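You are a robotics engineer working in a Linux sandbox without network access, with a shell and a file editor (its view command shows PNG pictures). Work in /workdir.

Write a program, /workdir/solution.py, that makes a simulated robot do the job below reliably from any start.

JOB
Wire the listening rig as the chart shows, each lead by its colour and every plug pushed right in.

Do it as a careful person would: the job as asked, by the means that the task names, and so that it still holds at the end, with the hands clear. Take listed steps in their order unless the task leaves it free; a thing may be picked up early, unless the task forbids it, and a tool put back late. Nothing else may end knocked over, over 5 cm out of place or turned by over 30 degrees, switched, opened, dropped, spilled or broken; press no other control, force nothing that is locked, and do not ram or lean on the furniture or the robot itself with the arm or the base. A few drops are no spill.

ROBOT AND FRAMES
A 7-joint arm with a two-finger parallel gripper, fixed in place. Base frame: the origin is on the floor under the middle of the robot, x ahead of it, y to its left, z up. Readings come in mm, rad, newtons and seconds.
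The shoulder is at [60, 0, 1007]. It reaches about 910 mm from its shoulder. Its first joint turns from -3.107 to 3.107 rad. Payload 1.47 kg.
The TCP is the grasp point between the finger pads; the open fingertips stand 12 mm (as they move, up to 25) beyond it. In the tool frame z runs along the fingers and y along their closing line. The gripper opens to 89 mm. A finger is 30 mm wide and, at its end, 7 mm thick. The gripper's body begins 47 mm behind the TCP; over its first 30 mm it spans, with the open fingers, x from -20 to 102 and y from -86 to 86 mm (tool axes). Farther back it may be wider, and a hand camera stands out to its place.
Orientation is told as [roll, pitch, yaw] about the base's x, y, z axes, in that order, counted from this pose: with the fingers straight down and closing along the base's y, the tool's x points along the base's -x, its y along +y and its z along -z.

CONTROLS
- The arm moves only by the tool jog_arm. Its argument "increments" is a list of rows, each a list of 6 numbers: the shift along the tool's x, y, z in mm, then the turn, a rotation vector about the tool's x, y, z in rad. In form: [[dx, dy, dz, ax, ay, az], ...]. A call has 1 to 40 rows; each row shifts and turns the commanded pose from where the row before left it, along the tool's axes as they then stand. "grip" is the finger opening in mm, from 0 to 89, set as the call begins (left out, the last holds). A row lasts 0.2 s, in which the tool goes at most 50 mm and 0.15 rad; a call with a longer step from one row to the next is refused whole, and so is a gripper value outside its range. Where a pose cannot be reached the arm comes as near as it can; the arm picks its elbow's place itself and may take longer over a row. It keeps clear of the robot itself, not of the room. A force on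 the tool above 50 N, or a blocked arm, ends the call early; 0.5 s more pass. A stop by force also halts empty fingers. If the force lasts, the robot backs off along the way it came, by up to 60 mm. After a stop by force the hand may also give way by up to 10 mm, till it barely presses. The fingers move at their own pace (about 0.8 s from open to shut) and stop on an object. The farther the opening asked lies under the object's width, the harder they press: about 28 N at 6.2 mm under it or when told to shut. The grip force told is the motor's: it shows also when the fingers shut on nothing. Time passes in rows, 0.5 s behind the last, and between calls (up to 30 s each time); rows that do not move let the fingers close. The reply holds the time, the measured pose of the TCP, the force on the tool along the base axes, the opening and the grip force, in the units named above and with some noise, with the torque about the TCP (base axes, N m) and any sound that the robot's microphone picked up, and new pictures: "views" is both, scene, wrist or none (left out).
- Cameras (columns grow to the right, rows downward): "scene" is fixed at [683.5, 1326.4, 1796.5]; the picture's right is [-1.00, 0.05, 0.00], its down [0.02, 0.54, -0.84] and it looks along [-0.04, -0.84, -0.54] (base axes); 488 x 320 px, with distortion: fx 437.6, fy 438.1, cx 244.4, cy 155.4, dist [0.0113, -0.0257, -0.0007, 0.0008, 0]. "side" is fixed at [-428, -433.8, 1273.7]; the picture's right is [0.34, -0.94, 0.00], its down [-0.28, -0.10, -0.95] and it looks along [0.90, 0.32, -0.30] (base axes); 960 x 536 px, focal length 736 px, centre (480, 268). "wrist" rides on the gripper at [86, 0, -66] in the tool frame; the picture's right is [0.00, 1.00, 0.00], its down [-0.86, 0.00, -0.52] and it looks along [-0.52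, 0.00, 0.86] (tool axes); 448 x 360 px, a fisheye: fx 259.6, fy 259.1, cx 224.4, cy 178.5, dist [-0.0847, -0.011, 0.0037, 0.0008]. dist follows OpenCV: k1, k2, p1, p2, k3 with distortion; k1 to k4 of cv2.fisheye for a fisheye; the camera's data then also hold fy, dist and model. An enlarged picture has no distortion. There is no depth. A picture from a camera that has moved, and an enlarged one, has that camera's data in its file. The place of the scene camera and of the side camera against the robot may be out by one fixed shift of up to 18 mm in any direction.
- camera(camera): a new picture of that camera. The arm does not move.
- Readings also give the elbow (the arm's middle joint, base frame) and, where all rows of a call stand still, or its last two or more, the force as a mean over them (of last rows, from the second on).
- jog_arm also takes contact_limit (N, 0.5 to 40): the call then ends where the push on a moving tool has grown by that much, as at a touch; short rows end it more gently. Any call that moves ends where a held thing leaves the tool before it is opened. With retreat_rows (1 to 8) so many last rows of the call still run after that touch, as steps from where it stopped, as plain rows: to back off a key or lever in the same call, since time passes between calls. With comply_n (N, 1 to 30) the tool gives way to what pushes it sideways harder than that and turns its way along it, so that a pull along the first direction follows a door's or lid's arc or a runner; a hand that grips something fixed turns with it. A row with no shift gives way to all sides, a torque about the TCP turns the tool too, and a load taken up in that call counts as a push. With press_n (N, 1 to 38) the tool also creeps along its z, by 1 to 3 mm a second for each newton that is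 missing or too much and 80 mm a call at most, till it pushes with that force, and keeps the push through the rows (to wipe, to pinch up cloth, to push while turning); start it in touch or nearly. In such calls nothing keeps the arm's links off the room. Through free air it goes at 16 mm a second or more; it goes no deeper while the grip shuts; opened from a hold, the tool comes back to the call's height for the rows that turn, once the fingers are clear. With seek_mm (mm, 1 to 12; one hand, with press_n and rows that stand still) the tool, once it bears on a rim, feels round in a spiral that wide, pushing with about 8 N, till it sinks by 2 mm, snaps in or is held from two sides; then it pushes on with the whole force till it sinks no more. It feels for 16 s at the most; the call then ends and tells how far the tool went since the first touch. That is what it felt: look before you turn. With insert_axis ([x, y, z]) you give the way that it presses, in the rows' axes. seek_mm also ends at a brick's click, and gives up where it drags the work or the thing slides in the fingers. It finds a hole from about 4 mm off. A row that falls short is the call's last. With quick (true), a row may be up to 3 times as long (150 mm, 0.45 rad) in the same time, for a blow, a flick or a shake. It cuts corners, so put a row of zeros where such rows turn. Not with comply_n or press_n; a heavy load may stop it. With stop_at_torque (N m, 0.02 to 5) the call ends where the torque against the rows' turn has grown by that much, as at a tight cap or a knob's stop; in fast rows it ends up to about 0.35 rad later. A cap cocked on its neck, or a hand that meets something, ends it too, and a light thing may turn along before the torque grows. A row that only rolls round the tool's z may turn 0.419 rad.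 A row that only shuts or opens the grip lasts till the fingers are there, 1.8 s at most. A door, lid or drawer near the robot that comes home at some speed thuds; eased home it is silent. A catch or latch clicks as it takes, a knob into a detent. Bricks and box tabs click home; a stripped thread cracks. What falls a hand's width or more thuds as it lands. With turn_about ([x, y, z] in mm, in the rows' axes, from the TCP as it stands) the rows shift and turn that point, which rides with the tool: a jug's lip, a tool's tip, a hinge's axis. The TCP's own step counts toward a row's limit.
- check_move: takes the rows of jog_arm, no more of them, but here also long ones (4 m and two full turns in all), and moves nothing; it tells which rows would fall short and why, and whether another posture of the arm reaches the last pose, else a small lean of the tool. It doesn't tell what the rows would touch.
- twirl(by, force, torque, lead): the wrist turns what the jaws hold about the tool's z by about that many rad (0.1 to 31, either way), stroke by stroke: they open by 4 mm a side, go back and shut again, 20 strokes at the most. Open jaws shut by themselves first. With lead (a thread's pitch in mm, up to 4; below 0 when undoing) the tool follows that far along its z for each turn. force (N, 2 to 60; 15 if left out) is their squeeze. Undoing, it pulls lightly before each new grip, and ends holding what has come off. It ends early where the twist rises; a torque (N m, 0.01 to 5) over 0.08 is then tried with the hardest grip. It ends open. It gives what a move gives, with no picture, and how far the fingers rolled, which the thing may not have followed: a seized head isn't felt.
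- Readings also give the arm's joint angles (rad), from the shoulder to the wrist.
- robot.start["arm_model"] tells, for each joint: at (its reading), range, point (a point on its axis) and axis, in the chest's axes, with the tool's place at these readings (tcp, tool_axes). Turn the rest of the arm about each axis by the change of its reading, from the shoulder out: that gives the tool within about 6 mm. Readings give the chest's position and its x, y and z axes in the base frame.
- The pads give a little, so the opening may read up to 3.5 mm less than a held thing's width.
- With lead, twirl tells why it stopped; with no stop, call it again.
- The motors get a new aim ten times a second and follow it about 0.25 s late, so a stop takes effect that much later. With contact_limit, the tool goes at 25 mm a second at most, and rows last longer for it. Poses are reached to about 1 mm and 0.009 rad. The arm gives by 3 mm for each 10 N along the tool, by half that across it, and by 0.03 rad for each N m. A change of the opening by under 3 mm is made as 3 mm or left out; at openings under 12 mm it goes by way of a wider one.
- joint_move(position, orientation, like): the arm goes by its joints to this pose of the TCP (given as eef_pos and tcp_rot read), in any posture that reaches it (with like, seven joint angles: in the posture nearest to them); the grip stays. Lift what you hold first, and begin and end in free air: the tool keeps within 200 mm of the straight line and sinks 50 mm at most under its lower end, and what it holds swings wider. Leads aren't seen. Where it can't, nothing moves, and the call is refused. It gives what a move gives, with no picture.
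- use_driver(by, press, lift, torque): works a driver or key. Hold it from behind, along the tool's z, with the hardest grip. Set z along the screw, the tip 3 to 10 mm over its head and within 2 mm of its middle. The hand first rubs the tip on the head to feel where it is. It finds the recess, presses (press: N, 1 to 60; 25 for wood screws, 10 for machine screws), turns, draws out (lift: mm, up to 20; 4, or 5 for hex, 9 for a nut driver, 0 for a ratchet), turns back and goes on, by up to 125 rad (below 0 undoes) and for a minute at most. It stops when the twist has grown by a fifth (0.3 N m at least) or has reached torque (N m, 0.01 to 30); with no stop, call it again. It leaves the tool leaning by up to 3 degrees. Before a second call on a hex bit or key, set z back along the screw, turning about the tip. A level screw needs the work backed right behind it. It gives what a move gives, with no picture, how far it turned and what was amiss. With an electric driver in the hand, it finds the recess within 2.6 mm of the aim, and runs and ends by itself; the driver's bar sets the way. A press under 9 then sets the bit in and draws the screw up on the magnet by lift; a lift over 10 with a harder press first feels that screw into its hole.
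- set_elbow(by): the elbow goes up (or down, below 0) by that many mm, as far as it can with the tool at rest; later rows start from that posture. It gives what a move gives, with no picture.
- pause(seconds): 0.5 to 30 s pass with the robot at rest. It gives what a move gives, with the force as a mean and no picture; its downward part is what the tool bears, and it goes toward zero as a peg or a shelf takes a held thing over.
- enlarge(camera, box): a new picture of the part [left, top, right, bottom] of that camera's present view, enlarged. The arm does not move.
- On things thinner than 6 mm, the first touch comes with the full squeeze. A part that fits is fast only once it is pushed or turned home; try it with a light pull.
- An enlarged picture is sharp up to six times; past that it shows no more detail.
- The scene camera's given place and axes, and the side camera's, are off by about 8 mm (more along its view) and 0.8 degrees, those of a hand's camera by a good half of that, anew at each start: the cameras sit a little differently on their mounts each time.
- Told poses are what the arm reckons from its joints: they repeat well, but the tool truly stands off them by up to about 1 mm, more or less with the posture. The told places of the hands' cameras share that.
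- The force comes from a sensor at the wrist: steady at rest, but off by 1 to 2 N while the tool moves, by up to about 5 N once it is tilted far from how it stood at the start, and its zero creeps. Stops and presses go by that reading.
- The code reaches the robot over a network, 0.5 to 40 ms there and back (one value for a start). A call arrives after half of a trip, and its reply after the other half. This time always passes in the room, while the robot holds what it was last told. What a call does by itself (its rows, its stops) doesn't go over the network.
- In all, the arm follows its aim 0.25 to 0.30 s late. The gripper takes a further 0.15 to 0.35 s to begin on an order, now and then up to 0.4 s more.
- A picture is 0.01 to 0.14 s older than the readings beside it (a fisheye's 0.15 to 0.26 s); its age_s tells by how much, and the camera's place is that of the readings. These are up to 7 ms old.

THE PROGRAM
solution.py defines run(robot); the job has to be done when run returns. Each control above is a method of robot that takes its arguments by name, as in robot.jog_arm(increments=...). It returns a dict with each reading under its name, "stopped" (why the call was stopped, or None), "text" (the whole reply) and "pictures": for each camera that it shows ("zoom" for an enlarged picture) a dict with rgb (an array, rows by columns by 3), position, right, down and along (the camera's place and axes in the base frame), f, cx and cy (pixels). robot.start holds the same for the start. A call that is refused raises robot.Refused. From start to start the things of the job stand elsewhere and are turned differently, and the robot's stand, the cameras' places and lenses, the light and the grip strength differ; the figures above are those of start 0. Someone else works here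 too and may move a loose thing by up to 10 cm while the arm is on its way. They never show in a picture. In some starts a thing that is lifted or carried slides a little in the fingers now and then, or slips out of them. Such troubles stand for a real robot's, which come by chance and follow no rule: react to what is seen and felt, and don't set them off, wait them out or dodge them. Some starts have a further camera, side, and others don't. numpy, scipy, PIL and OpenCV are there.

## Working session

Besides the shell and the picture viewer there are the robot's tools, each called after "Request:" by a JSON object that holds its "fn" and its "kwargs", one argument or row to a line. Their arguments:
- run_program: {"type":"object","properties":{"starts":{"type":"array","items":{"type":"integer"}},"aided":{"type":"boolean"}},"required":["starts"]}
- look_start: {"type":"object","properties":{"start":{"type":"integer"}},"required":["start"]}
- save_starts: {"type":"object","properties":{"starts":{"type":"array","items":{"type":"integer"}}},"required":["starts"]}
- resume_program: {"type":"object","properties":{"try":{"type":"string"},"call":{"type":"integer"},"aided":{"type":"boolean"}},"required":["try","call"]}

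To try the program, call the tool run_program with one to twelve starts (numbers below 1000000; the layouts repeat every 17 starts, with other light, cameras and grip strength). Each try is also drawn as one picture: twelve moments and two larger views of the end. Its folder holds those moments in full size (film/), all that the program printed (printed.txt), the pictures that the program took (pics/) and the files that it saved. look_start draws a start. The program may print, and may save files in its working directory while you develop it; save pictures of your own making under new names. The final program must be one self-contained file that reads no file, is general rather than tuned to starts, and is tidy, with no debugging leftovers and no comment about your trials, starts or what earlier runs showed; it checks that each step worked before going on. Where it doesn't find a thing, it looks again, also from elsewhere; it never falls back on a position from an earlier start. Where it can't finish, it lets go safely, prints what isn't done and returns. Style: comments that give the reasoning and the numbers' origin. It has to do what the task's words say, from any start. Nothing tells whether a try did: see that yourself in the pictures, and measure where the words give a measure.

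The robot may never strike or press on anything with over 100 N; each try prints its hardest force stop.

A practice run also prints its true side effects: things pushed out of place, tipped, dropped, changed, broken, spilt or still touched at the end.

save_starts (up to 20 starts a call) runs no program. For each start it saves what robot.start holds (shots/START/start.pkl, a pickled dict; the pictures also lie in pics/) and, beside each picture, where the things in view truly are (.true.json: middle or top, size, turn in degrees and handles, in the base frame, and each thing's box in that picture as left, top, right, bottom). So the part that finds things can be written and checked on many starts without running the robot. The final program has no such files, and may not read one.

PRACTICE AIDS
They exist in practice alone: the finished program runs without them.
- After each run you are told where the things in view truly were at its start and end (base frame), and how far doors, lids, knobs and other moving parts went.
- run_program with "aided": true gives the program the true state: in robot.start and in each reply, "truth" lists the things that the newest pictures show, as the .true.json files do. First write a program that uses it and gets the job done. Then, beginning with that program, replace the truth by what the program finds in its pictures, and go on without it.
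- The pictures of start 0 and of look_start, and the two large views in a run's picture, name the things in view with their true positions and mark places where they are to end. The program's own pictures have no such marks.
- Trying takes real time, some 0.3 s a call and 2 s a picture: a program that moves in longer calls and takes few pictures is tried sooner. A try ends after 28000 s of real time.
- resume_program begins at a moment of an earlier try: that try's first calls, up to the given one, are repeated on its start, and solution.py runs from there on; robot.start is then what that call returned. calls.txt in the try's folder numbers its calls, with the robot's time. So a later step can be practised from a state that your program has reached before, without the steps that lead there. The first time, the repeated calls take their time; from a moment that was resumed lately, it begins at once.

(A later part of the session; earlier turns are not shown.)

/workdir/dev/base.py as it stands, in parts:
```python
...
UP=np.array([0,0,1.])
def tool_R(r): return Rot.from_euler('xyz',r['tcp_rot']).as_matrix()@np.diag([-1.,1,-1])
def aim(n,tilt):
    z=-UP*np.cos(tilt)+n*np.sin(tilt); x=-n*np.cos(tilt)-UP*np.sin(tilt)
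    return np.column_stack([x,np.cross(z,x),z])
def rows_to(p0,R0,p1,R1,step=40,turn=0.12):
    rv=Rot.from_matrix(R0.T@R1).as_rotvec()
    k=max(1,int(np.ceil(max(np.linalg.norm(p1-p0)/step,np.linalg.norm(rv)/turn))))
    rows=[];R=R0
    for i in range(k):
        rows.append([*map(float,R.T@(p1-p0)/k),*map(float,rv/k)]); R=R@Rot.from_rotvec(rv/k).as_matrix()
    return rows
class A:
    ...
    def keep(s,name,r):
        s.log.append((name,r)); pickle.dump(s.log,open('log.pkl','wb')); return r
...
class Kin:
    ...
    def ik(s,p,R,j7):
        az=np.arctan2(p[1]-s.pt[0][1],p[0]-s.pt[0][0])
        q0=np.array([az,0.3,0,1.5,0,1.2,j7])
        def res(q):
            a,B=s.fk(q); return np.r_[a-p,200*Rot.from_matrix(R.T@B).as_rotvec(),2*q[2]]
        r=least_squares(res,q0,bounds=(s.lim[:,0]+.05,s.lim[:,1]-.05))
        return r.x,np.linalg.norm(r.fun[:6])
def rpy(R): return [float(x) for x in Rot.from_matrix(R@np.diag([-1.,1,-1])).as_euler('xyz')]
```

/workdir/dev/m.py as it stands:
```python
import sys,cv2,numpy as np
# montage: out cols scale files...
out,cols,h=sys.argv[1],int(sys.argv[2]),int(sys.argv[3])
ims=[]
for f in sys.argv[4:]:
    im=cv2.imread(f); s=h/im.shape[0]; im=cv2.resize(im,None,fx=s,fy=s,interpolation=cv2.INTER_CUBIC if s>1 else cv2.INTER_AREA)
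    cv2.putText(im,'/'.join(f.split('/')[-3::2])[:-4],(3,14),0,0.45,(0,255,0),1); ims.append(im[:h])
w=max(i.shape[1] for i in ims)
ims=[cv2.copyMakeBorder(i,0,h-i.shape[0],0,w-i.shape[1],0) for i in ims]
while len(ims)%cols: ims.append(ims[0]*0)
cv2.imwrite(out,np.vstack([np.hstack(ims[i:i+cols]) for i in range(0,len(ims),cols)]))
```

```bash
cd /workdir; cat runs/005_start1/printed.txt | cut -c1-200; cd runs/005_start1/pics;  python3 ../../../dev/m.py ../../../v/a.png 3 360 $(ls *_zoom.png)
```

```text
6.9 [  0.19 -21.   150.2 ] err [ 0.19 -0.    0.2 ] [0.06 0.01 0.17] F [ 0.41  0.05 -0.14] 88.8 0.0 []
7.9 [  0.19 -21.   150.1 ] err [ 0.19 -0.    0.1 ] [0.06 0.01 0.17] F [ 0.41  0.03 -0.17] 88.8 0.0 []
8.8 [  0.19 -21.   150.1 ] err [ 0.19 -0.    0.1 ] [0.06 0.01 0.17] F [ 0.42  0.1  -0.19] 88.8 0.1 []
9.7 [  0.19 -21.   150.1 ] err [-0.11 -0.    0.1 ] [0.06 0.01 0.17] F [ 0.5  -0.06 -0.1 ] 88.8 0.1 []
10.7 [  0.19 -21.   150.1 ] err [-0.41 -0.    0.1 ] [0.06 0.01 0.17] F [ 0.42  0.15 -0.3 ] 88.8 0.1 []
11.6 [  0.19 -21.   150.1 ] err [-0.71 -0.    0.1 ] [0.06 0.01 0.17] F [ 0.35 -0.07 -0.2 ] 88.8 0.2 []
12.5 [  1.25 -20.63 150.2 ] err [0.05 0.37 0.2 ] [0.06 0.01 0.17] F [0.35 0.08 0.  ] 88.8 0.0 []
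13.4 [  1.25 -20.63 150.2 ] err [-0.25  0.37  0.2 ] [0.06 0.01 0.17] F [ 0.42  0.29 -0.1 ] 88.8 0.0 []
14.4 [  1.25 -20.63 150.2 ] err [-0.25  0.37  0.5 ] [0.06 0.01 0.17] F [ 0.56  0.15 -0.2 ] 88.8 0.0 []
15.3 [  1.32 -20.7  149.2 ] err [-0.18  0.3  -0.2 ] [0.06 0.01 0.17] F [ 0.49  0.36 -0.2 ] 88.8 0.0 []
16.2 [  1.32 -20.7  149.3 ] err [-0.18  0.3   0.2 ] [0.06 0.01 0.17] F [ 0.49  0.22 -0.1 ] 88.8 0.1 []
17.2 [  1.32 -20.7  149.3 ] err [-0.18  0.3   0.5 ] [0.06 0.01 0.17] F [ 0.49  0.08 -0.1 ] 88.8 0.1 []
18.1 [  1.11 -20.78 148.  ] err [-0.39  0.22 -0.5 ] [0.06 0.01 0.17] F [ 0.21  0.5  -0.5 ] 88.8 0.0 []
18.8 [  1.61 -21.12 138.8 ] err [ 0.11 -0.12  0.3 ] [0.14 0.01 0.07] F [ 0.35  0.36 -0.1 ] 88.8 0.0 []
19.6 [  1.68 -21.34 138.6 ] err [ 0.18 -0.34  0.1 ] [0.02 0.01 0.07] F [ 0.51  0.2  -0.2 ] 88.8 0.1 []
20.3 [  1.33 -21.41 128.8 ] err [-0.17 -0.41  0.3 ] [0.06 0.01 0.17] F [ 0.42  0.15 -0.1 ] 88.8 0.1 []
21.0 [  1.4  -21.62 128.8 ] err [-0.1  -0.62  0.3 ] [0.06 0.01 0.17] F [ 0.6   0.21 -0.04] 88.8 0.1 []
21.8 [  1.11 -21.34 118.8 ] err [-0.39 -0.34  0.3 ] [0.08 0.01 0.07] F [0.35 0.36 0.3 ] 88.8 0.0 []
22.5 [  1.04 -21.41 118.8 ] err [-0.46 -0.41  0.3 ] [0.02 0.01 0.07] F [0.5  0.3  0.21] 88.8 0.0 []
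24.0 [ -0.08 -21.71  59.9 ] err [-0.08 -0.71 -0.1 ] [ 0.16  0.01 -0.04] F [0.49 0.22 0.1 ] 30.0 0.0 []
25.1 [  0.11 -20.65  30.5 ] err [0.11 0.35 0.  ] [ 0.23 -0.11  0.01] F [0.42 0.43 0.  ] 30.0 0.1 []
27.1 [  0.26 -21.21  30.1 ] err [ 0.26 -0.21 -0.4 ] [ 0.16  0.01 -0.04] F [0.35 0.08 0.07] 14.8 24.3 []
28.0 [  0.26 -21.21  55.9 ] err [ 0.26 -0.21 -0.6 ] [ 0.16  0.01 -0.04] F [ 0.49  0.22 -0.4 ] 14.8 24.1 []
29.5 [-24.59   9.74  56.7 ] err [ 0.41 -0.26  0.2 ] [ 0.16  0.01 -0.04] F [ 0.28  0.41 -0.3 ] 14.8 23.7 []
30.7 [-25.25  17.37  56.5 ] err [-0.25 -0.13  0.  ] [ 0.16 -0.11 -0.04] F [ 0.73  0.33 -0.31] 14.8 23.9 []
31.8 [-24.48  18.44  55.9 ] err [ 0.52 -0.56 -0.6 ] [0.23 0.01 0.01] F [ 0.62  0.25 -0.17] 14.8 24.1 []
33.0 [-25.29  20.62  56.  ] err [-0.29  0.12 -0.5 ] [0.23 0.01 0.01] F [ 0.66  0.17 -0.43] 14.8 23.8 []
34.1 [-24.74  22.32  56.4 ] err [ 0.26  0.32 -0.1 ] [ 0.23 -0.22  0.01] F [ 0.51 -0.79  0.45] 14.8 24.0 []
35.2 [-24.54  23.24  56.3 ] err [ 0.46 -0.26 -0.2 ] [ 0.23 -0.11  0.01] F [0.87 0.19 0.09] 14.8 24.2 []
36.4 [-24.99  25.22  56.5 ] err [0.01 0.22 0.  ] [ 0.23 -0.11  0.01] F [ 1.58 -0.02  0.02] 14.8 23.7 []
37.5 [-24.93  26.28  56.6 ] err [ 0.07 -0.22  0.1 ] [0.19 0.01 0.07] F [ 2.05 -0.03  0.1 ] 14.8 24.6 []
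38.6 [-24.67  27.42  56.4 ] err [ 0.33 -0.58 -0.1 ] [ 0.23 -0.11  0.01] F [0.85 0.08 0.58] 14.8 23.8 []
39.8 [-25.11  28.68  56.6 ] err [-0.11 -0.82  0.1 ] [0.18 0.01 0.01] F [ 1.26 -1.05  0.68] 14.8 24.5 []
40.9 [-25.05  29.74  56.3 ] err [-0.05 -1.26 -0.2 ] [0.18 0.01 0.01] F [ 1.43 -3.81  2.28] 14.8 23.9 []
42.0 [-24.71  30.67  56.4 ] err [ 0.29 -1.83 -0.1 ] [ 0.25  0.12 -0.1 ] F [ 1.04 -3.85  1.24] 14.8 23.9 []
43.2 [-24.8   32.58  56.4 ] err [ 0.2  -1.42 -0.1 ] [ 0.25  0.01 -0.1 ] F [ 1.28 -3.02  0.55] 14.8 24.3 []
44.3 [-24.82  33.85  56.5 ] err [ 0.18 -1.65  0.  ] [ 0.25  0.07 -0.1 ] F [ 1.04 -3.16  0.52] 14.8 23.7 []
45.4 [-24.62  35.48  56.2 ] err [ 0.38 -1.52 -0.3 ] [ 0.25  0.07 -0.1 ] F [ 0.87 -3.04  0.68] 14.8 24.0 []
46.6 [-24.78  36.47  56.2 ] err [ 0.22 -2.03 -0.3 ] [ 0.25  0.01 -0.1 ] F [ 1.71 -5.4   2.69] 14.8 23.6 []
47.7 [-24.93  37.31  56.2 ] err [ 0.07 -2.69 -0.3 ] [ 0.25  0.01 -0.1 ] F [ 2.02 -6.87  3.45] 14.8 23.5 []
48.8 [-24.93  37.59  56.2 ] err [ 0.07 -3.91 -0.3 ] [ 0.25  0.01 -0.1 ] F [ 2.19 -8.02  3.95] 14.8 24.0 []
50.0 [-24.88  38.66  56.2 ] err [ 0.12 -4.34 -0.3 ] [ 0.37  0.18 -0.1 ] F [  2.49 -11.79   5.19] 14.8 23.7 []
51.1 [-24.88  38.8   56.2 ] err [ 0.12 -5.7  -0.3 ] [ 0.37  0.3  -0.1 ] F [  2.63 -13.17   5.84] 14.8 23.7 []
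52.2 [-24.82  39.72  56.  ] err [ 0.18 -6.28 -0.5 ] [ 0.37  0.58 -0.1 ] F [  3.   -14.13   4.97] 14.8 23.9 []
53.4 [-24.76  40.35  55.9 ] err [ 0.24 -7.15 -0.6 ] [ 0.34  0.81 -0.21] F [  2.77 -16.17   6.08] 14.8 23.9 []
54.5 [-25.04  40.78  56.2 ] err [-0.04 -8.22 -0.3 ] [ 0.45  0.92 -0.21] F [  3.08 -17.83   7.15] 14.8 24.0 []
55.6 [-25.12  41.27  56.1 ] err [-0.12 -9.23 -0.4 ] [ 0.51  1.1  -0.21] F [  3.87 -19.75   8.51] 14.8 24.2 []
```

View /workdir/v/a.png

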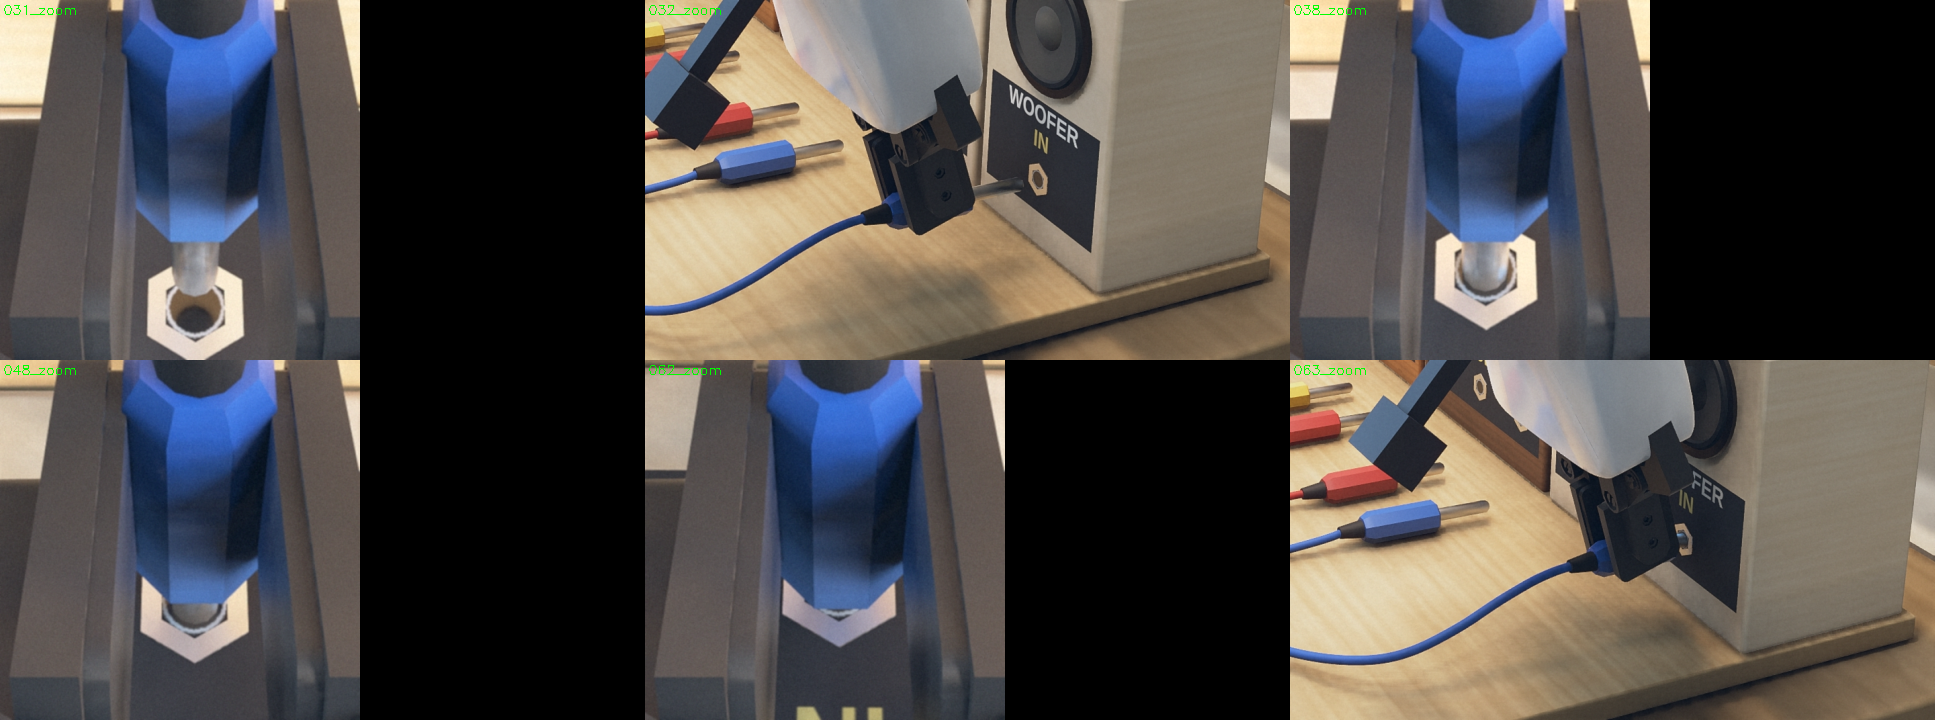

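```bash
cd /workdir; cat dev/base.py dev/cam.py > solution.py; cat >> solution.py <<'EOF'
def run(robot):
    np.set_printoptions(precision=2,suppress=True,linewidth=200)
    a=A(robot)
    o=np.array([483,-206,753.6]); yaw=np.radians(-135.71); u=np.array([np.cos(yaw),np.sin(yaw),0]); n=np.array([-u[1],u[0],0])
    P=lambda a_,b,c:o+u*a_+n*b+UP*c
    R=aim(n,np.radians(18))
    c=[P(-25,16+1.5*23,56.5),R]
    def go(p,R=R,step=40,still=0,**kw):
        r=robot.jog_arm(increments=rows_to(c[0],c[1],p,R,step)+[[0]*6]*still,**kw); c[:]=p,R
        d=np.array(r['eef_pos'])-o; e=np.array(r['eef_pos'])-p; F=np.array(r.get('mean force',r['contact_force'])); T=np.array(r['wrist_torque'])
        print(np.array([d@u,d@n,d[2]]),'lag %.1f'%(e@n),np.degrees(Rot.from_matrix(R.T@tool_R(r)).as_rotvec())[1].round(1),'F',np.array([F@u,F@n,F[2]]),'T',np.array([T@u,T@n,T[2]]),r['grip_width'],[l for l in r['text'].split('\n') if l.split(':')[0] not in r])
        return r
    Z=lambda *b:a.keep('z',robot.enlarge(camera='wrist',box=list(b)))
    a.keep('side',robot.enlarge(camera='side',box=[500,240,760,500]))
    for i in range(23,45):
        r=go(P(-25,16+1.5*i,56.5),still=2)
        if abs(np.array(r['contact_force'])@n)>40: break
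    Z(187,210,262,285); a.keep('side',robot.enlarge(camera='side',box=[500,240,760,500]))
    a.keep('side',robot.enlarge(camera='scene',box=[150,90,260,200]))
EOF
```

```text
(no output)
```

Request:
{"fn": "resume_program", "kwargs": {
  "try": "runs/005_start1",
  "call": 54,
  "aided": true
}}

```text
start 1: the program ran to its end; ended at 81 s after 26 calls; force stops 0; side effects: rig is still touched; rig blue b is still touched; picture: runs/006_start1/film.png
truly, at the start (base frame, mm): red lead middle [575.0, 17.0, 757.0]; red plug middle [669.0, -24.0, 761.0], turned -136.0 degrees; red plug middle [615.0, -77.0, 761.0], turned -136.0 degrees; blue lead middle [453.0, -79.0, 757.0]; blue plug middle [579.0, -112.0, 761.0], turned -136.0 degrees; blue plug middle [483.0, -206.0, 761.0], turned -136.0 degrees; yellow lead middle [661.0, 101.0, 757.0]; yellow plug middle [754.0, 59.0, 761.0], turned -136.0 degrees; yellow plug middle [701.0, 7.0, 761.0], turned -136.0 degrees; listening rig middle [620.0, -75.0, 817.0], turned -136.0 degrees
truly, at the end (base frame, mm): red lead middle [580.0, 3.0, 758.0]; red plug middle [675.0, -34.0, 762.0], turned -133.0 degrees; red plug middle [624.0, -89.0, 762.0], turned -133.0 degrees; blue lead middle [491.0, -125.0, 766.0]; blue plug middle [592.0, -125.0, 762.0], turned -133.0 degrees; blue plug middle [567.0, -254.0, 788.0], turned -133.0 degrees; yellow lead middle [661.0, 91.0, 758.0]; yellow plug middle [756.0, 54.0, 762.0], turned -133.0 degrees; yellow plug middle [705.0, -1.0, 762.0], turned -133.0 degrees; listening rig middle [629.0, -88.0, 817.0], turned -133.0 degrees; wiring chart middle [820.0, -327.0, 933.0], turned -133.0 degrees
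[-25.05  41.34  55.8 ] lag -9.2 1.1 F [  3.88 -19.59   8.45] T [-0.37 -0.02 -0.11] 14.8 []
[-25.06  42.05  55.8 ] lag -10.0 1.2 F [  3.57 -21.59   9.39] T [-0.37 -0.03 -0.1 ] 14.8 []
[-25.    42.69  55.7 ] lag -10.8 1.3 F [  3.66 -22.27   9.56] T [-0.39 -0.05 -0.11] 14.8 []
[-24.8   44.03  55.8 ] lag -11.0 1.3 F [  4.5  -23.28   9.64] T [-0.43 -0.03 -0.08] 14.8 []
[-25.04  45.94  55.6 ] lag -10.6 1.4 F [  4.48 -22.53   9.18] T [-0.48 -0.03 -0.05] 14.8 []
[-24.91  47.35  55.6 ] lag -10.6 1.4 F [  4.69 -22.4    9.35] T [-0.49  0.   -0.08] 14.8 []
[-25.21  48.34  55.6 ] lag -11.2 1.5 F [  4.85 -22.51   9.71] T [-0.65 -0.01 -0.06] 14.8 []
[-25.22  49.05  55.6 ] lag -12.0 1.6 F [  4.94 -24.08  10.53] T [-0.6  -0.01 -0.06] 14.8 []
[-25.09  50.18  55.5 ] lag -12.3 1.6 F [  5.29 -24.77  10.96] T [-0.57  0.01 -0.08] 14.8 []
[-24.89  50.96  55.5 ] lag -13.0 1.7 F [  4.95 -27.88  12.24] T [-0.62  0.01 -0.09] 14.8 []
[-24.89  50.96  55.5 ] lag -14.5 1.8 F [  5.13 -29.69  12.94] T [-0.59 -0.02 -0.1 ] 14.8 []
[-25.05  52.66  54.8 ] lag -14.3 1.9 F [  5.46 -30.1   12.87] T [-0.61 -0.11 -0.11] 14.8 []
[-25.17  62.7   54.1 ] lag -5.8 1.2 F [  3.48 -15.51   5.61] T [-0.45 -0.06  0.36] 14.8 []
[-25.17  62.7   54.1 ] lag -7.3 1.2 F [  2.95 -15.45   5.06] T [-0.37 -0.06  0.28] 14.8 []
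[-25.17  62.7   54.1 ] lag -8.8 1.2 F [  3.71 -17.87   6.04] T [-0.42  0.05  0.37] 14.8 []
[-25.17  62.7   54.2 ] lag -10.3 1.2 F [  3.49 -20.61   6.97] T [-0.49  0.13  0.33] 14.8 []
[-25.46  68.99  54.2 ] lag -5.5 1.0 F [  3.33 -14.55   4.49] T [-0.45  0.    0.59] 14.8 []
[-25.46  68.99  54.2 ] lag -7.0 1.0 F [  2.71 -13.44   4.44] T [-0.29 -0.11  0.46] 14.8 []
[-25.46  68.99  54.2 ] lag -8.5 1.0 F [  3.42 -15.57   5.37] T [-0.4   0.07  0.58] 14.8 []
[-25.54  69.06  54.3 ] lag -9.9 1.2 F [  3.81 -20.26   7.33] T [-0.48  0.16  0.51] 14.8 []
[-25.54  69.06  54.3 ] lag -11.4 1.2 F [  4.98 -23.32  10.02] T [-0.3  -0.12  0.32] 14.8 []
[-26.12  76.62  54.4 ] lag -5.4 0.9 F [  3.33 -15.07   5.74] T [-0.38 -0.12  0.69] 15.2 []
```

```bash
cd /workdir; cd runs/006*/; head -8 printed.txt; cd pics;  python3 ../../../dev/m.py ../../../v/a.png 2 440 $(ls *_zoom.png)
```

```text
[-25.05  41.34  55.8 ] lag -9.2 1.1 F [  3.88 -19.59   8.45] T [-0.37 -0.02 -0.11] 14.8 []
[-25.06  42.05  55.8 ] lag -10.0 1.2 F [  3.57 -21.59   9.39] T [-0.37 -0.03 -0.1 ] 14.8 []
[-25.    42.69  55.7 ] lag -10.8 1.3 F [  3.66 -22.27   9.56] T [-0.39 -0.05 -0.11] 14.8 []
[-24.8   44.03  55.8 ] lag -11.0 1.3 F [  4.5  -23.28   9.64] T [-0.43 -0.03 -0.08] 14.8 []
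[-25.04  45.94  55.6 ] lag -10.6 1.4 F [  4.48 -22.53   9.18] T [-0.48 -0.03 -0.05] 14.8 []
[-24.91  47.35  55.6 ] lag -10.6 1.4 F [  4.69 -22.4    9.35] T [-0.49  0.   -0.08] 14.8 []
[-25.21  48.34  55.6 ] lag -11.2 1.5 F [  4.85 -22.51   9.71] T [-0.65 -0.01 -0.06] 14.8 []
[-25.22  49.05  55.6 ] lag -12.0 1.6 F [  4.94 -24.08  10.53] T [-0.6  -0.01 -0.06] 14.8 []
```

View /workdir/v/a.png

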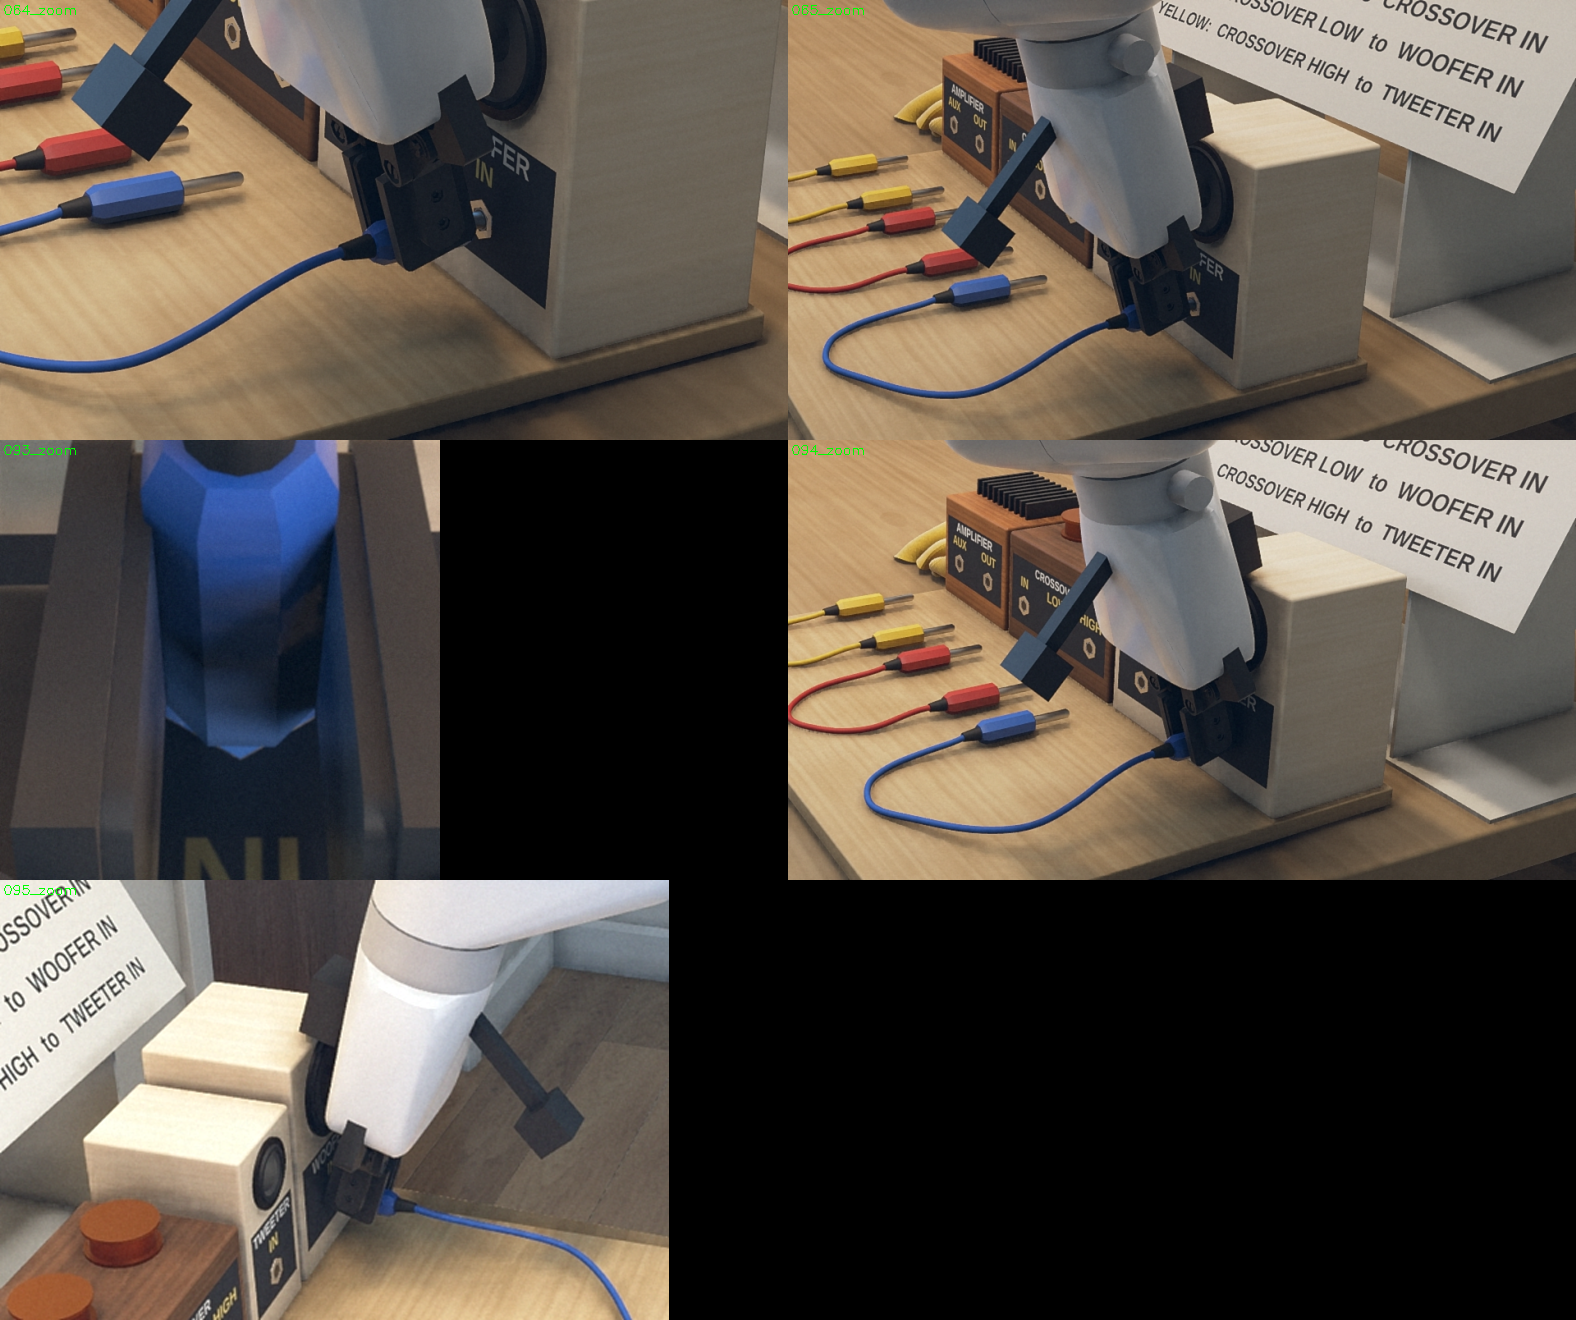

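```bash
cd /workdir; sed -n 24,36p runs/005_start1/calls.txt | tr '\n' ';'; cat dev/base.py dev/cam.py > solution.py; cat >> solution.py <<'EOF'
STD={'time','eef_pos','tcp_rot','contact_force','mean force','wrist_torque','grip_width','grip_force','joint angles','elbow','chest position','chest axes',"joints allow a turn about the tool's z of"}
def run(robot):
    np.set_printoptions(precision=2,suppress=True,linewidth=200)
    a=A(robot)
    o=np.array([483,-206,753.6]); yaw=np.radians(-135.71); u=np.array([np.cos(yaw),np.sin(yaw),0]); n=np.array([-u[1],u[0],0])
    P=lambda a_,b,c:o+u*a_+n*b+UP*c
    R=aim(n,np.radians(18))
    c=[P(-25,22,56.5),R]
    def go(p,R=R,step=40,still=0,**kw):
        r=robot.jog_arm(increments=rows_to(c[0],c[1],p,R,step)+[[0]*6]*still,**kw); c[:]=p,R
        d=np.array(r['eef_pos'])-o; e=np.array(r['eef_pos'])-p; F=np.array(r.get('mean force',r['contact_force'])); T=np.array(r['wrist_torque'])
        print(np.array([d@u,d@n,d[2]]),'lag',np.array([e@u,e@n,e[2]]),'F',np.array([F@u,F@n,F[2]]),'Tu %.2f'%(T@u),[l for l in r['text'].split('\n') if l.split(':')[0] not in STD])
        return r,F
    Z=lambda *b:a.keep('z',robot.enlarge(camera='wrist',box=list(b)))
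    r,F=go(c[0],still=2); F0=F.copy()
    for i in range(24):
        d=F-F0; d=d-n*(d@n)
        r,F=go(c[0]+n*2+0.25*d,still=2); a.keep('r',r)
        if i>10: Z(187,210,262,285)
        if -F@n>26: break
    r,F=go(c[0]+n*((np.array(r['eef_pos'])-c[0])@n)-UP*(c[0]-r['eef_pos'])[2],still=2); a.keep('r',r); Z(187,210,262,285)
    r,F=go(c[0],still=4,grip=26); a.keep('r',r); Z(187,210,262,285)
    a.keep('side',robot.enlarge(camera='side',box=[560,350,680,470]))
    r,F=go(c[0]+UP*40-n*20,still=2,step=10,views='wrist'); a.keep('r',r); Z(164,130,284,290)
    a.keep('side',robot.enlarge(camera='side',box=[560,350,680,470]))
EOF
```

```text
24 28.0 s jog_arm;25 29.5 s jog_arm;26 29.5 s enlarge;27 29.6 s enlarge;28 30.7 s jog_arm;29 31.8 s jog_arm;30 33.0 s jog_arm;31 34.1 s jog_arm;32 34.1 s enlarge;33 35.2 s jog_arm;34 36.4 s jog_arm;35 37.5 s jog_arm;36 38.6 s jog_arm;
```

Request:
{"fn": "resume_program", "kwargs": {
  "try": "runs/005_start1",
  "call": 31,
  "aided": true
}}

```text
start 1: the program ran to its end; ended at 68 s after 46 calls; force stops 0; side effects: none; picture: runs/007_start1/film.png
truly, at the start (base frame, mm): red lead middle [575.0, 17.0, 757.0]; red plug middle [669.0, -24.0, 761.0], turned -136.0 degrees; red plug middle [615.0, -77.0, 761.0], turned -136.0 degrees; blue lead middle [453.0, -79.0, 757.0]; blue plug middle [579.0, -112.0, 761.0], turned -136.0 degrees; blue plug middle [483.0, -206.0, 761.0], turned -136.0 degrees; yellow lead middle [661.0, 101.0, 757.0]; yellow plug middle [754.0, 59.0, 761.0], turned -136.0 degrees; yellow plug middle [701.0, 7.0, 761.0], turned -136.0 degrees; listening rig middle [620.0, -75.0, 817.0], turned -136.0 degrees
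truly, at the end (base frame, mm): red lead middle [575.0, 13.0, 758.0]; red plug middle [668.0, -27.0, 762.0], turned -135.0 degrees; red plug middle [616.0, -81.0, 762.0], turned -135.0 degrees; blue lead middle [481.0, -111.0, 765.0]; blue plug middle [581.0, -115.0, 762.0], turned -136.0 degrees; blue plug middle [553.0, -244.0, 788.0], turned -135.0 degrees; yellow lead middle [659.0, 98.0, 758.0]; yellow plug middle [753.0, 58.0, 762.0], turned -135.0 degrees; yellow plug middle [700.0, 5.0, 762.0], turned -135.0 degrees; listening rig middle [621.0, -79.0, 817.0], turned -135.0 degrees; wiring chart middle [820.0, -327.0, 933.0], turned -133.0 degrees
[-24.6  21.9  56.3] lag [ 0.4 -0.1 -0.2] F [0.45 0.43 0.69] Tu 0.03 []
[-25.05  24.02  56.3 ] lag [-0.05  0.02 -0.2 ] F [ 0.79  0.14 -0.03] Tu -0.01 []
[-24.58  26.21  56.3 ] lag [ 0.33  0.21 -0.02] F [ 0.66  0.11 -0.06] Tu -0.01 []
[-24.6   27.91  56.3 ] lag [ 0.26 -0.09  0.17] F [ 0.87 -0.21  0.27] Tu -0.01 []
[-24.55  29.4   56.3 ] lag [ 0.21 -0.6   0.27] F [ 0.33 -2.07  1.13] Tu -0.04 []
[-24.56  30.25  56.3 ] lag [ 0.23 -1.75  0.16] F [ 0.08 -3.28  0.83] Tu -0.06 []
[-24.8   32.15  56.1 ] lag [ 0.08 -1.85 -0.07] F [ 0.31 -3.33  0.68] Tu -0.01 []
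[-24.54  34.28  56.3 ] lag [ 0.37 -1.72  0.13] F [ 0.5  -3.37  0.6 ] Tu -0.02 []
[-24.56  36.11  56.3 ] lag [ 0.34 -1.89  0.15] F [ 0.25 -3.67  0.89] Tu -0.01 []
[-24.93  37.17  56.4 ] lag [ 0.02 -2.83  0.2 ] F [ 0.44 -6.48  2.04] Tu -0.04 []
[-24.94  37.88  56.4 ] lag [ 0.01 -4.12 -0.13] F [ 1.19 -8.89  2.97] Tu -0.04 []
[-24.67  39.01  56.5 ] lag [ 0.09 -4.99 -0.6 ] F [  0.6  -10.71   2.65] Tu -0.09 []
[-24.63  41.35  56.5 ] lag [ 0.1  -4.65 -1.09] F [  0.61 -10.61   2.2 ] Tu -0.13 []
[-24.51  43.47  56.5 ] lag [ 0.17 -4.53 -1.47] F [  0.92 -10.6    2.3 ] Tu -0.11 []
[-24.66  44.32  56.7 ] lag [-0.1  -5.68 -1.68] F [  0.91 -10.39   1.7 ] Tu -0.19 []
[-24.55  46.86  56.6 ] lag [-0.11 -5.14 -2.03] F [  0.5  -10.28   1.47] Tu -0.19 []
[-24.65  49.05  56.8 ] lag [-0.22 -4.95 -2.02] F [  0.67 -10.24   0.95] Tu -0.23 ['heard: snap']
[-24.66  49.48  56.8 ] lag [-0.28 -6.52 -2.09] F [  0.51 -12.47   1.68] Tu -0.23 []
[-24.73  49.55  56.8 ] lag [-0.36 -8.45 -2.34] F [  2.01 -16.9    3.69] Tu -0.24 []
[-24.73  49.69  56.7 ] lag [ -0.75 -10.31  -3.19] F [  1.13 -20.66   3.87] Tu -0.33 []
[-24.87  49.55  56.6 ] lag [ -1.07 -12.45  -4.08] F [  1.41 -22.07   3.32] Tu -0.35 []
[-24.87  49.97  56.6 ] lag [ -1.31 -14.03  -4.74] F [  1.21 -25.84   5.15] Tu -0.48 []
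[-24.13  52.31  56.7 ] lag [ -0.75 -13.69  -5.75] F [  0.57 -24.67   2.86] Tu -0.42 []
[-23.79  54.09  56.7 ] lag [ -0.45 -13.91  -6.3 ] F [  1.54 -24.92   2.42] Tu -0.45 []
[-23.54  56.35  56.6 ] lag [ -0.47 -13.65  -6.83] F [  1.52 -23.99   1.36] Tu -0.53 []
[-23.32  55.58  56.1 ] lag [-0.25 -0.78 -0.5 ] F [-1.57 -0.76 -0.59] Tu -0.42 []
[-22.9   55.86  56.2 ] lag [ 0.17 -0.49 -0.4 ] F [-0.15  0.27 -0.14] Tu -0.10 []
[-22.51  35.93  95.6 ] lag [ 0.56 -0.42 -1.  ] F [ 0.41  0.09 -0.21] Tu -0.02 []
```

```bash
cd /workdir; cd runs/007*/; head -10 printed.txt; cd pics;  python3 ../../../dev/m.py ../../../v/a.png 6 320 $(ls *_zoom.png | tail -12)
```

```text
[-24.6  21.9  56.3] lag [ 0.4 -0.1 -0.2] F [0.45 0.43 0.69] Tu 0.03 []
[-25.05  24.02  56.3 ] lag [-0.05  0.02 -0.2 ] F [ 0.79  0.14 -0.03] Tu -0.01 []
[-24.58  26.21  56.3 ] lag [ 0.33  0.21 -0.02] F [ 0.66  0.11 -0.06] Tu -0.01 []
[-24.6   27.91  56.3 ] lag [ 0.26 -0.09  0.17] F [ 0.87 -0.21  0.27] Tu -0.01 []
[-24.55  29.4   56.3 ] lag [ 0.21 -0.6   0.27] F [ 0.33 -2.07  1.13] Tu -0.04 []
[-24.56  30.25  56.3 ] lag [ 0.23 -1.75  0.16] F [ 0.08 -3.28  0.83] Tu -0.06 []
[-24.8   32.15  56.1 ] lag [ 0.08 -1.85 -0.07] F [ 0.31 -3.33  0.68] Tu -0.01 []
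[-24.54  34.28  56.3 ] lag [ 0.37 -1.72  0.13] F [ 0.5  -3.37  0.6 ] Tu -0.02 []
[-24.56  36.11  56.3 ] lag [ 0.34 -1.89  0.15] F [ 0.25 -3.67  0.89] Tu -0.01 []
[-24.93  37.17  56.4 ] lag [ 0.02 -2.83  0.2 ] F [ 0.44 -6.48  2.04] Tu -0.04 []
```

View /workdir/v/a.png

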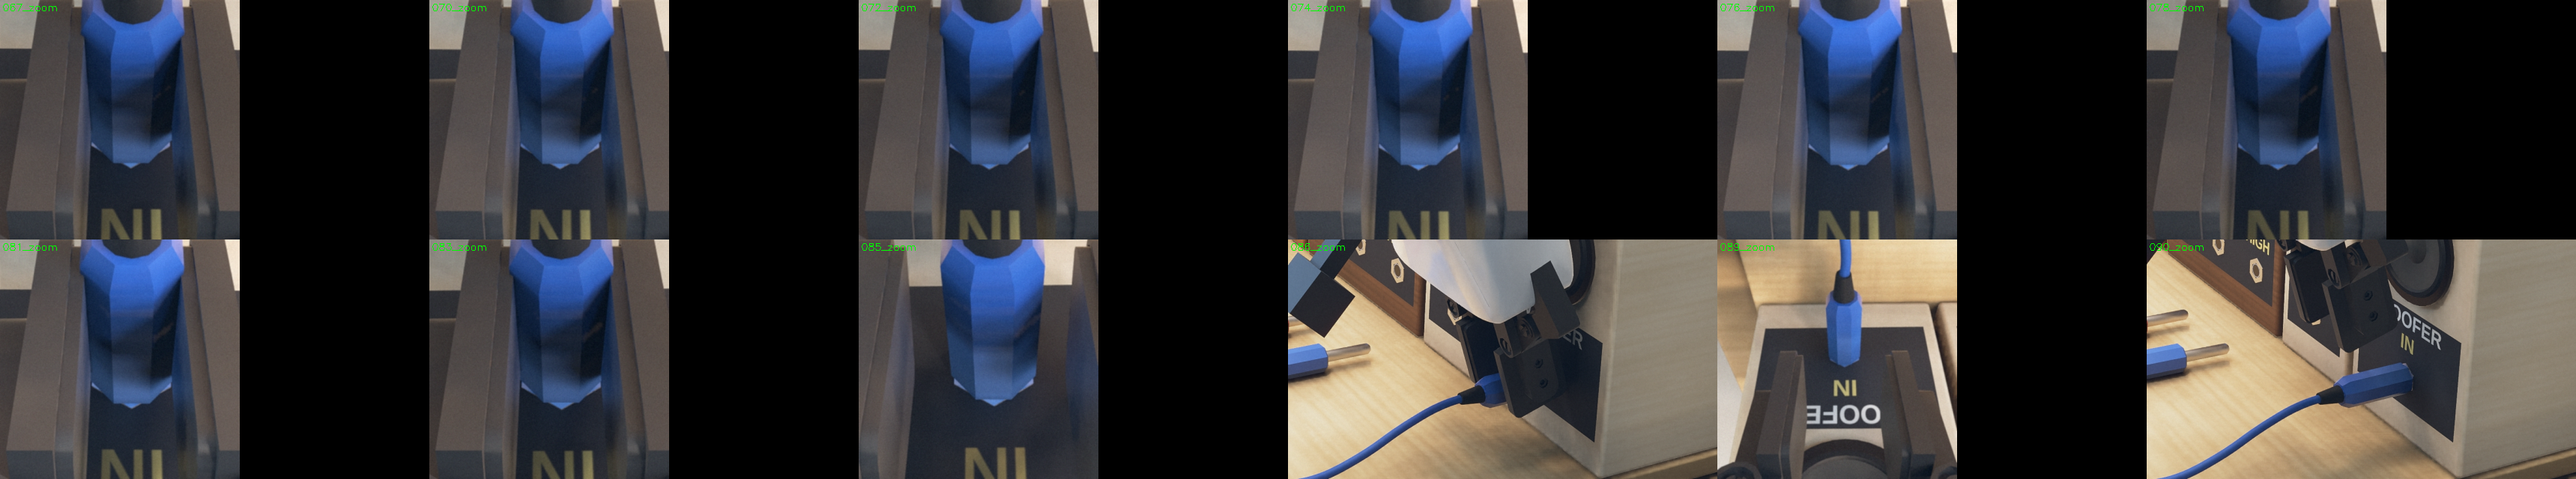

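```bash
cd /workdir; cat > dev/exp.py <<'EOF'
STD={'time','eef_pos','tcp_rot','contact_force','mean force','wrist_torque','grip_width','grip_force','joint angles','elbow','chest position','chest axes',"joints allow a turn about the tool's z of"}
SOCK=dict(AUX=0,OUT=50.1,IN=108.1,LOW=154.2,HIGH=200.2,TW=263.2,WO=348)
def run(robot):
    np.set_printoptions(precision=1,suppress=True,linewidth=200)
    a=A(robot); k=Kin(robot.start)
    yaw=np.radians(-135.71); u=np.array([np.cos(yaw),np.sin(yaw),0]); n=np.array([-u[1],u[0],0])
    o=np.array([483,-206,753.6])-373*u+74.5*n
    P=lambda a_,b,c:o+u*a_+n*b+UP*c
    loc=lambda X:np.array([(X-o)@u,(X-o)@n,X[2]-o[2]])
    T=np.radians(18); R0=aim(n,T)
    p=P(190,-200,280); q,e=k.ik(p,R0,-2.3)
    robot.joint_move(position=list(map(float,p)),orientation=rpy(R0),like=list(map(float,q)))
    c=[p,R0]
    def go(p,R=None,step=40,still=0,**kw):
        R=c[1] if R is None else R
        r=robot.jog_arm(increments=rows_to(c[0],c[1],p,R,step)+[[0]*6]*still,**kw); c[:]=p,R
        x=[l for l in r['text'].split('\n') if l.split(':')[0] not in STD]
        if x: print('   ',x)
        return r
    F=lambda r:np.array(r.get('mean force',r['contact_force']))
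    def look():
        go(c[0]+UP*60)
        r=go(P(185,-170,270),aim(n,0),still=1,views='wrist',grip=89); a.keep('look',r)
        pl=[t for t in r['truth'] if 'plug' in t['name']]
        print(' | '.join(f"{t['name'][0]} {loc(np.array(t['centre']))} {(t['yaw']-np.degrees(yaw)+180)%360-180:.0f} {t['tilt']}" for t in pl))
        return pl
    def pick(t):
        y=np.radians(t['yaw']+90); d=np.array([np.cos(y),np.sin(y),0]); g=np.array(t['centre'])-21*d; g[2]=o[2]+30.3
        go(g+UP*70,aim(d,T),grip=26); go(g+UP*10,step=20); r=go(g,step=5,still=2); print('down F',F(r))
        r=go(g,still=3,grip=0); print('grip',r['grip_width']); go(g+UP*55,step=15)
    def insert(name):
        s=SOCK[name]; go(P(s,-95,85),R0,step=15); r=go(P(s,-64,56.5),step=10,still=2); F0=F(r); print('F0',F0)
        for i in range(30):
            d=F(r)-F0; d=d-n*(d@n)
            r=go(c[0]+n*(2.5)+0.3*d,still=2)
            if 'snap' in r['text'] or -(F(r)-F0)@n>22: break
        print(name,loc(np.array(r['eef_pos'])),(F(r)-F0)@n)
        go(np.array(r['eef_pos'])+n*1,still=1); go(c[0],still=3,grip=26); go(c[0]+UP*40-n*12,step=10)
    def park(uu,nn):
        go(P(uu,nn-21,85),R0,step=15); go(P(uu,nn-21,31),step=10); go(c[0],still=3,grip=26); go(c[0]+UP*40,step=10)
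    for col,near,dest in PLAN:
        pl=[t for t in look() if t['name'][0]==col and loc(np.array(t['centre']))[1]<-20]
        pick(min(pl,key=lambda t:abs(loc(np.array(t['centre']))[0]-near)))
        insert(dest) if isinstance(dest,str) else park(*dest)
    look()
EOF
cat dev/base.py dev/cam.py dev/exp.py > solution.py; echo "PLAN=[('b',373,'WO'),('y',68,'HIGH'),('y',0,'TW'),('r',113,'OUT'),('r',188,'IN'),('b',238,'LOW')]" >> solution.py
```

```text
(no output)
```

Request:
{"fn": "run_program", "kwargs": {
  "starts": [1],
  "aided": true
}}

```text
start 1: the program ran to its end; ended at 261 s after 199 calls; force stops 0; side effects: none; picture: runs/008_start1/film.png
truly, at the start (base frame, mm): red lead middle [575.0, 17.0, 757.0]; red plug middle [669.0, -24.0, 761.0], turned -136.0 degrees; red plug middle [615.0, -77.0, 761.0], turned -136.0 degrees; blue lead middle [453.0, -79.0, 757.0]; blue plug middle [579.0, -112.0, 761.0], turned -136.0 degrees; blue plug middle [483.0, -206.0, 761.0], turned -136.0 degrees; yellow lead middle [661.0, 101.0, 757.0]; yellow plug middle [754.0, 59.0, 761.0], turned -136.0 degrees; yellow plug middle [701.0, 7.0, 761.0], turned -136.0 degrees; listening rig middle [620.0, -75.0, 817.0], turned -136.0 degrees
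truly, at the end (base frame, mm): red lead middle [695.0, 18.0, 769.0]; red plug middle [784.0, -47.0, 788.0], turned -140.0 degrees; red plug middle [701.0, -78.0, 762.0], turned -149.0 degrees; blue lead middle [556.0, -93.0, 774.0]; blue plug middle [694.0, -102.0, 788.0], turned -139.0 degrees; blue plug middle [556.0, -239.0, 788.0], turned -140.0 degrees; yellow lead middle [594.0, -122.0, 790.0]; yellow plug middle [621.0, -184.0, 788.0], turned -140.0 degrees; yellow plug middle [670.0, -144.0, 788.0], turned -140.0 degrees; listening rig middle [639.0, -81.0, 817.0], turned -140.0 degrees; wiring chart middle [820.0, -327.0, 933.0], turned -133.0 degrees
r [112.8 -74.9   7.4] -0 90 | r [188.4 -74.7   7.4] -0 90 | b [238.6 -74.8   7.4] -0 90 | b [373.  -74.5   7.4] -0 90 | y [ -6.  -75.    7.4] -0 90 | y [ 68.2 -74.7   7.4] -0 90
down F [-0.1 -0.4 -0.1]
grip 14.8
F0 [-0.1 -0.5 -0.5]
    ['heard: snap']
WO [348.6 -25.1  57.7] -10.887758948388296
r [112.8 -74.9   7.4] -0 90 | r [188.4 -74.7   7.4] -0 90 | b [237.2 -74.8   8.4] -2 90 | b [348.8  -4.8  34.4] -0 90 | y [ -6.  -75.    7.4] -0 90 | y [ 68.2 -74.7   7.4] -0 90
down F [ 0.1 -0.7 -0.2]
grip 14.8
F0 [-0.  -0.5 -0.3]
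    ['heard: snap']
HIGH [200.4 -25.6  57.2] -10.79397527868861
r [113.5 -74.2   7.4] 1 90 | r [188.4 -74.7   7.4] -0 90 | b [237.2 -74.8   8.4] -2 90 | b [348.8  -4.8  34.4] -0 90 | y [  48.8 -106.1    8.4] 57 89 | y [200.3  -5.2  34.4] -0 90
down F [ 0.2 -0.6 -0.9]
grip 15.6
F0 [ 0.  -0.6 -0.4]
    ['heard: snap']
TW [262.9 -26.9  57.6] -9.448148948721249
r [113.5 -74.2   7.4] 1 90 | r [188.4 -74.7   7.4] -0 90 | b [237.2 -74.8   8.4] -2 90 | b [348.8  -4.8  34.4] -0 90 | y [263.2  -5.1  34.4] -0 90 | y [200.3  -5.2  34.4] 1 90
down F [-0.1 -0.6 -0.2]
grip 14.8
F0 [-0.  -0.7 -0.6]
    ['heard: snap']
OUT [ 50.6 -26.7  58.4] -9.311618443368326
r [50.4 -5.7 34.4] -0 90 | r [179.3 -82.6   8.4] -42 90 | b [237.2 -74.8   8.4] -2 90 | b [348.8  -4.8  34.4] -0 90 | y [263.2  -5.1  34.4] -0 90 | y [200.3  -5.2  34.4] 1 90
down F [ 0.  -0.1  0.1]
grip 15.6
F0 [-0.1 -0.6 -0.8]
IN [105.    0.5  81.1] -13.821897917119177
r [46.5 21.9 34.4] -4 90 | r [127.6 -13.9   8.4] -13 90 | b [227.2 -60.7   8.4] -5 90 | b [343.8   0.1  34.4] -4 90 | y [258.2   5.4  34.4] -4 90 | y [196.6  11.   34.4] -4 90
down F [ 0.2 -0.1 -0.1]
grip 15.2
F0 [ 0.1 -0.3 -0.3]
LOW [149.3 -23.2  58.5] -23.238598050037673
r [46.5 21.9 34.4] -4 90 | r [127.6 -13.9   8.4] -13 90 | b [149.3  -1.6  34.4] -3 90 | b [343.8   0.1  34.4] -4 90 | y [258.9   6.1  34.4] -4 90 | y [195.8  11.7  34.4] -4 90
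```

```bash
cd /workdir; cd runs/008*/; head -c 1500 printed.txt; cd pics;  python3 ../../../dev/m.py ../../../v/a.png 4 380 $(ls *_wrist.png | tail -n +2)
```

```text
r [112.8 -74.9   7.4] -0 90 | r [188.4 -74.7   7.4] -0 90 | b [238.6 -74.8   7.4] -0 90 | b [373.  -74.5   7.4] -0 90 | y [ -6.  -75.    7.4] -0 90 | y [ 68.2 -74.7   7.4] -0 90
down F [-0.1 -0.4 -0.1]
grip 14.8
F0 [-0.1 -0.5 -0.5]
    ['heard: snap']
WO [348.6 -25.1  57.7] -10.887758948388296
r [112.8 -74.9   7.4] -0 90 | r [188.4 -74.7   7.4] -0 90 | b [237.2 -74.8   8.4] -2 90 | b [348.8  -4.8  34.4] -0 90 | y [ -6.  -75.    7.4] -0 90 | y [ 68.2 -74.7   7.4] -0 90
down F [ 0.1 -0.7 -0.2]
grip 14.8
F0 [-0.  -0.5 -0.3]
    ['heard: snap']
HIGH [200.4 -25.6  57.2] -10.79397527868861
r [113.5 -74.2   7.4] 1 90 | r [188.4 -74.7   7.4] -0 90 | b [237.2 -74.8   8.4] -2 90 | b [348.8  -4.8  34.4] -0 90 | y [  48.8 -106.1    8.4] 57 89 | y [200.3  -5.2  34.4] -0 90
down F [ 0.2 -0.6 -0.9]
grip 15.6
F0 [ 0.  -0.6 -0.4]
    ['heard: snap']
TW [262.9 -26.9  57.6] -9.448148948721249
r [113.5 -74.2   7.4] 1 90 | r [188.4 -74.7   7.4] -0 90 | b [237.2 -74.8   8.4] -2 90 | b [348.8  -4.8  34.4] -0 90 | y [263.2  -5.1  34.4] -0 90 | y [200.3  -5.2  34.4] 1 90
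down F [-0.1 -0.6 -0.2]
grip 14.8
F0 [-0.  -0.7 -0.6]
    ['heard: snap']
OUT [ 50.6 -26.7  58.4] -9.311618443368326
r [50.4 -5.7 34.4] -0 90 | r [179.3 -82.6   8.4] -42 90 | b [237.2 -74.8   8.4] -2 90 | b [348.8  -4.8  34.4] -0 90 | y [263.2  -5.1  34.4] -0 90 | y [200.3  -5.2  34.4] 1 90
down F [ 0.  -0.1  0.1]
grip 15.6
F0 [-0.1 -0.6 -0.8]
IN [105.    0.5  81.1] -13.821897917119177
r [46.5 21.9 34.4] -4 90 | r [127.6 -13.9   8.4]
```

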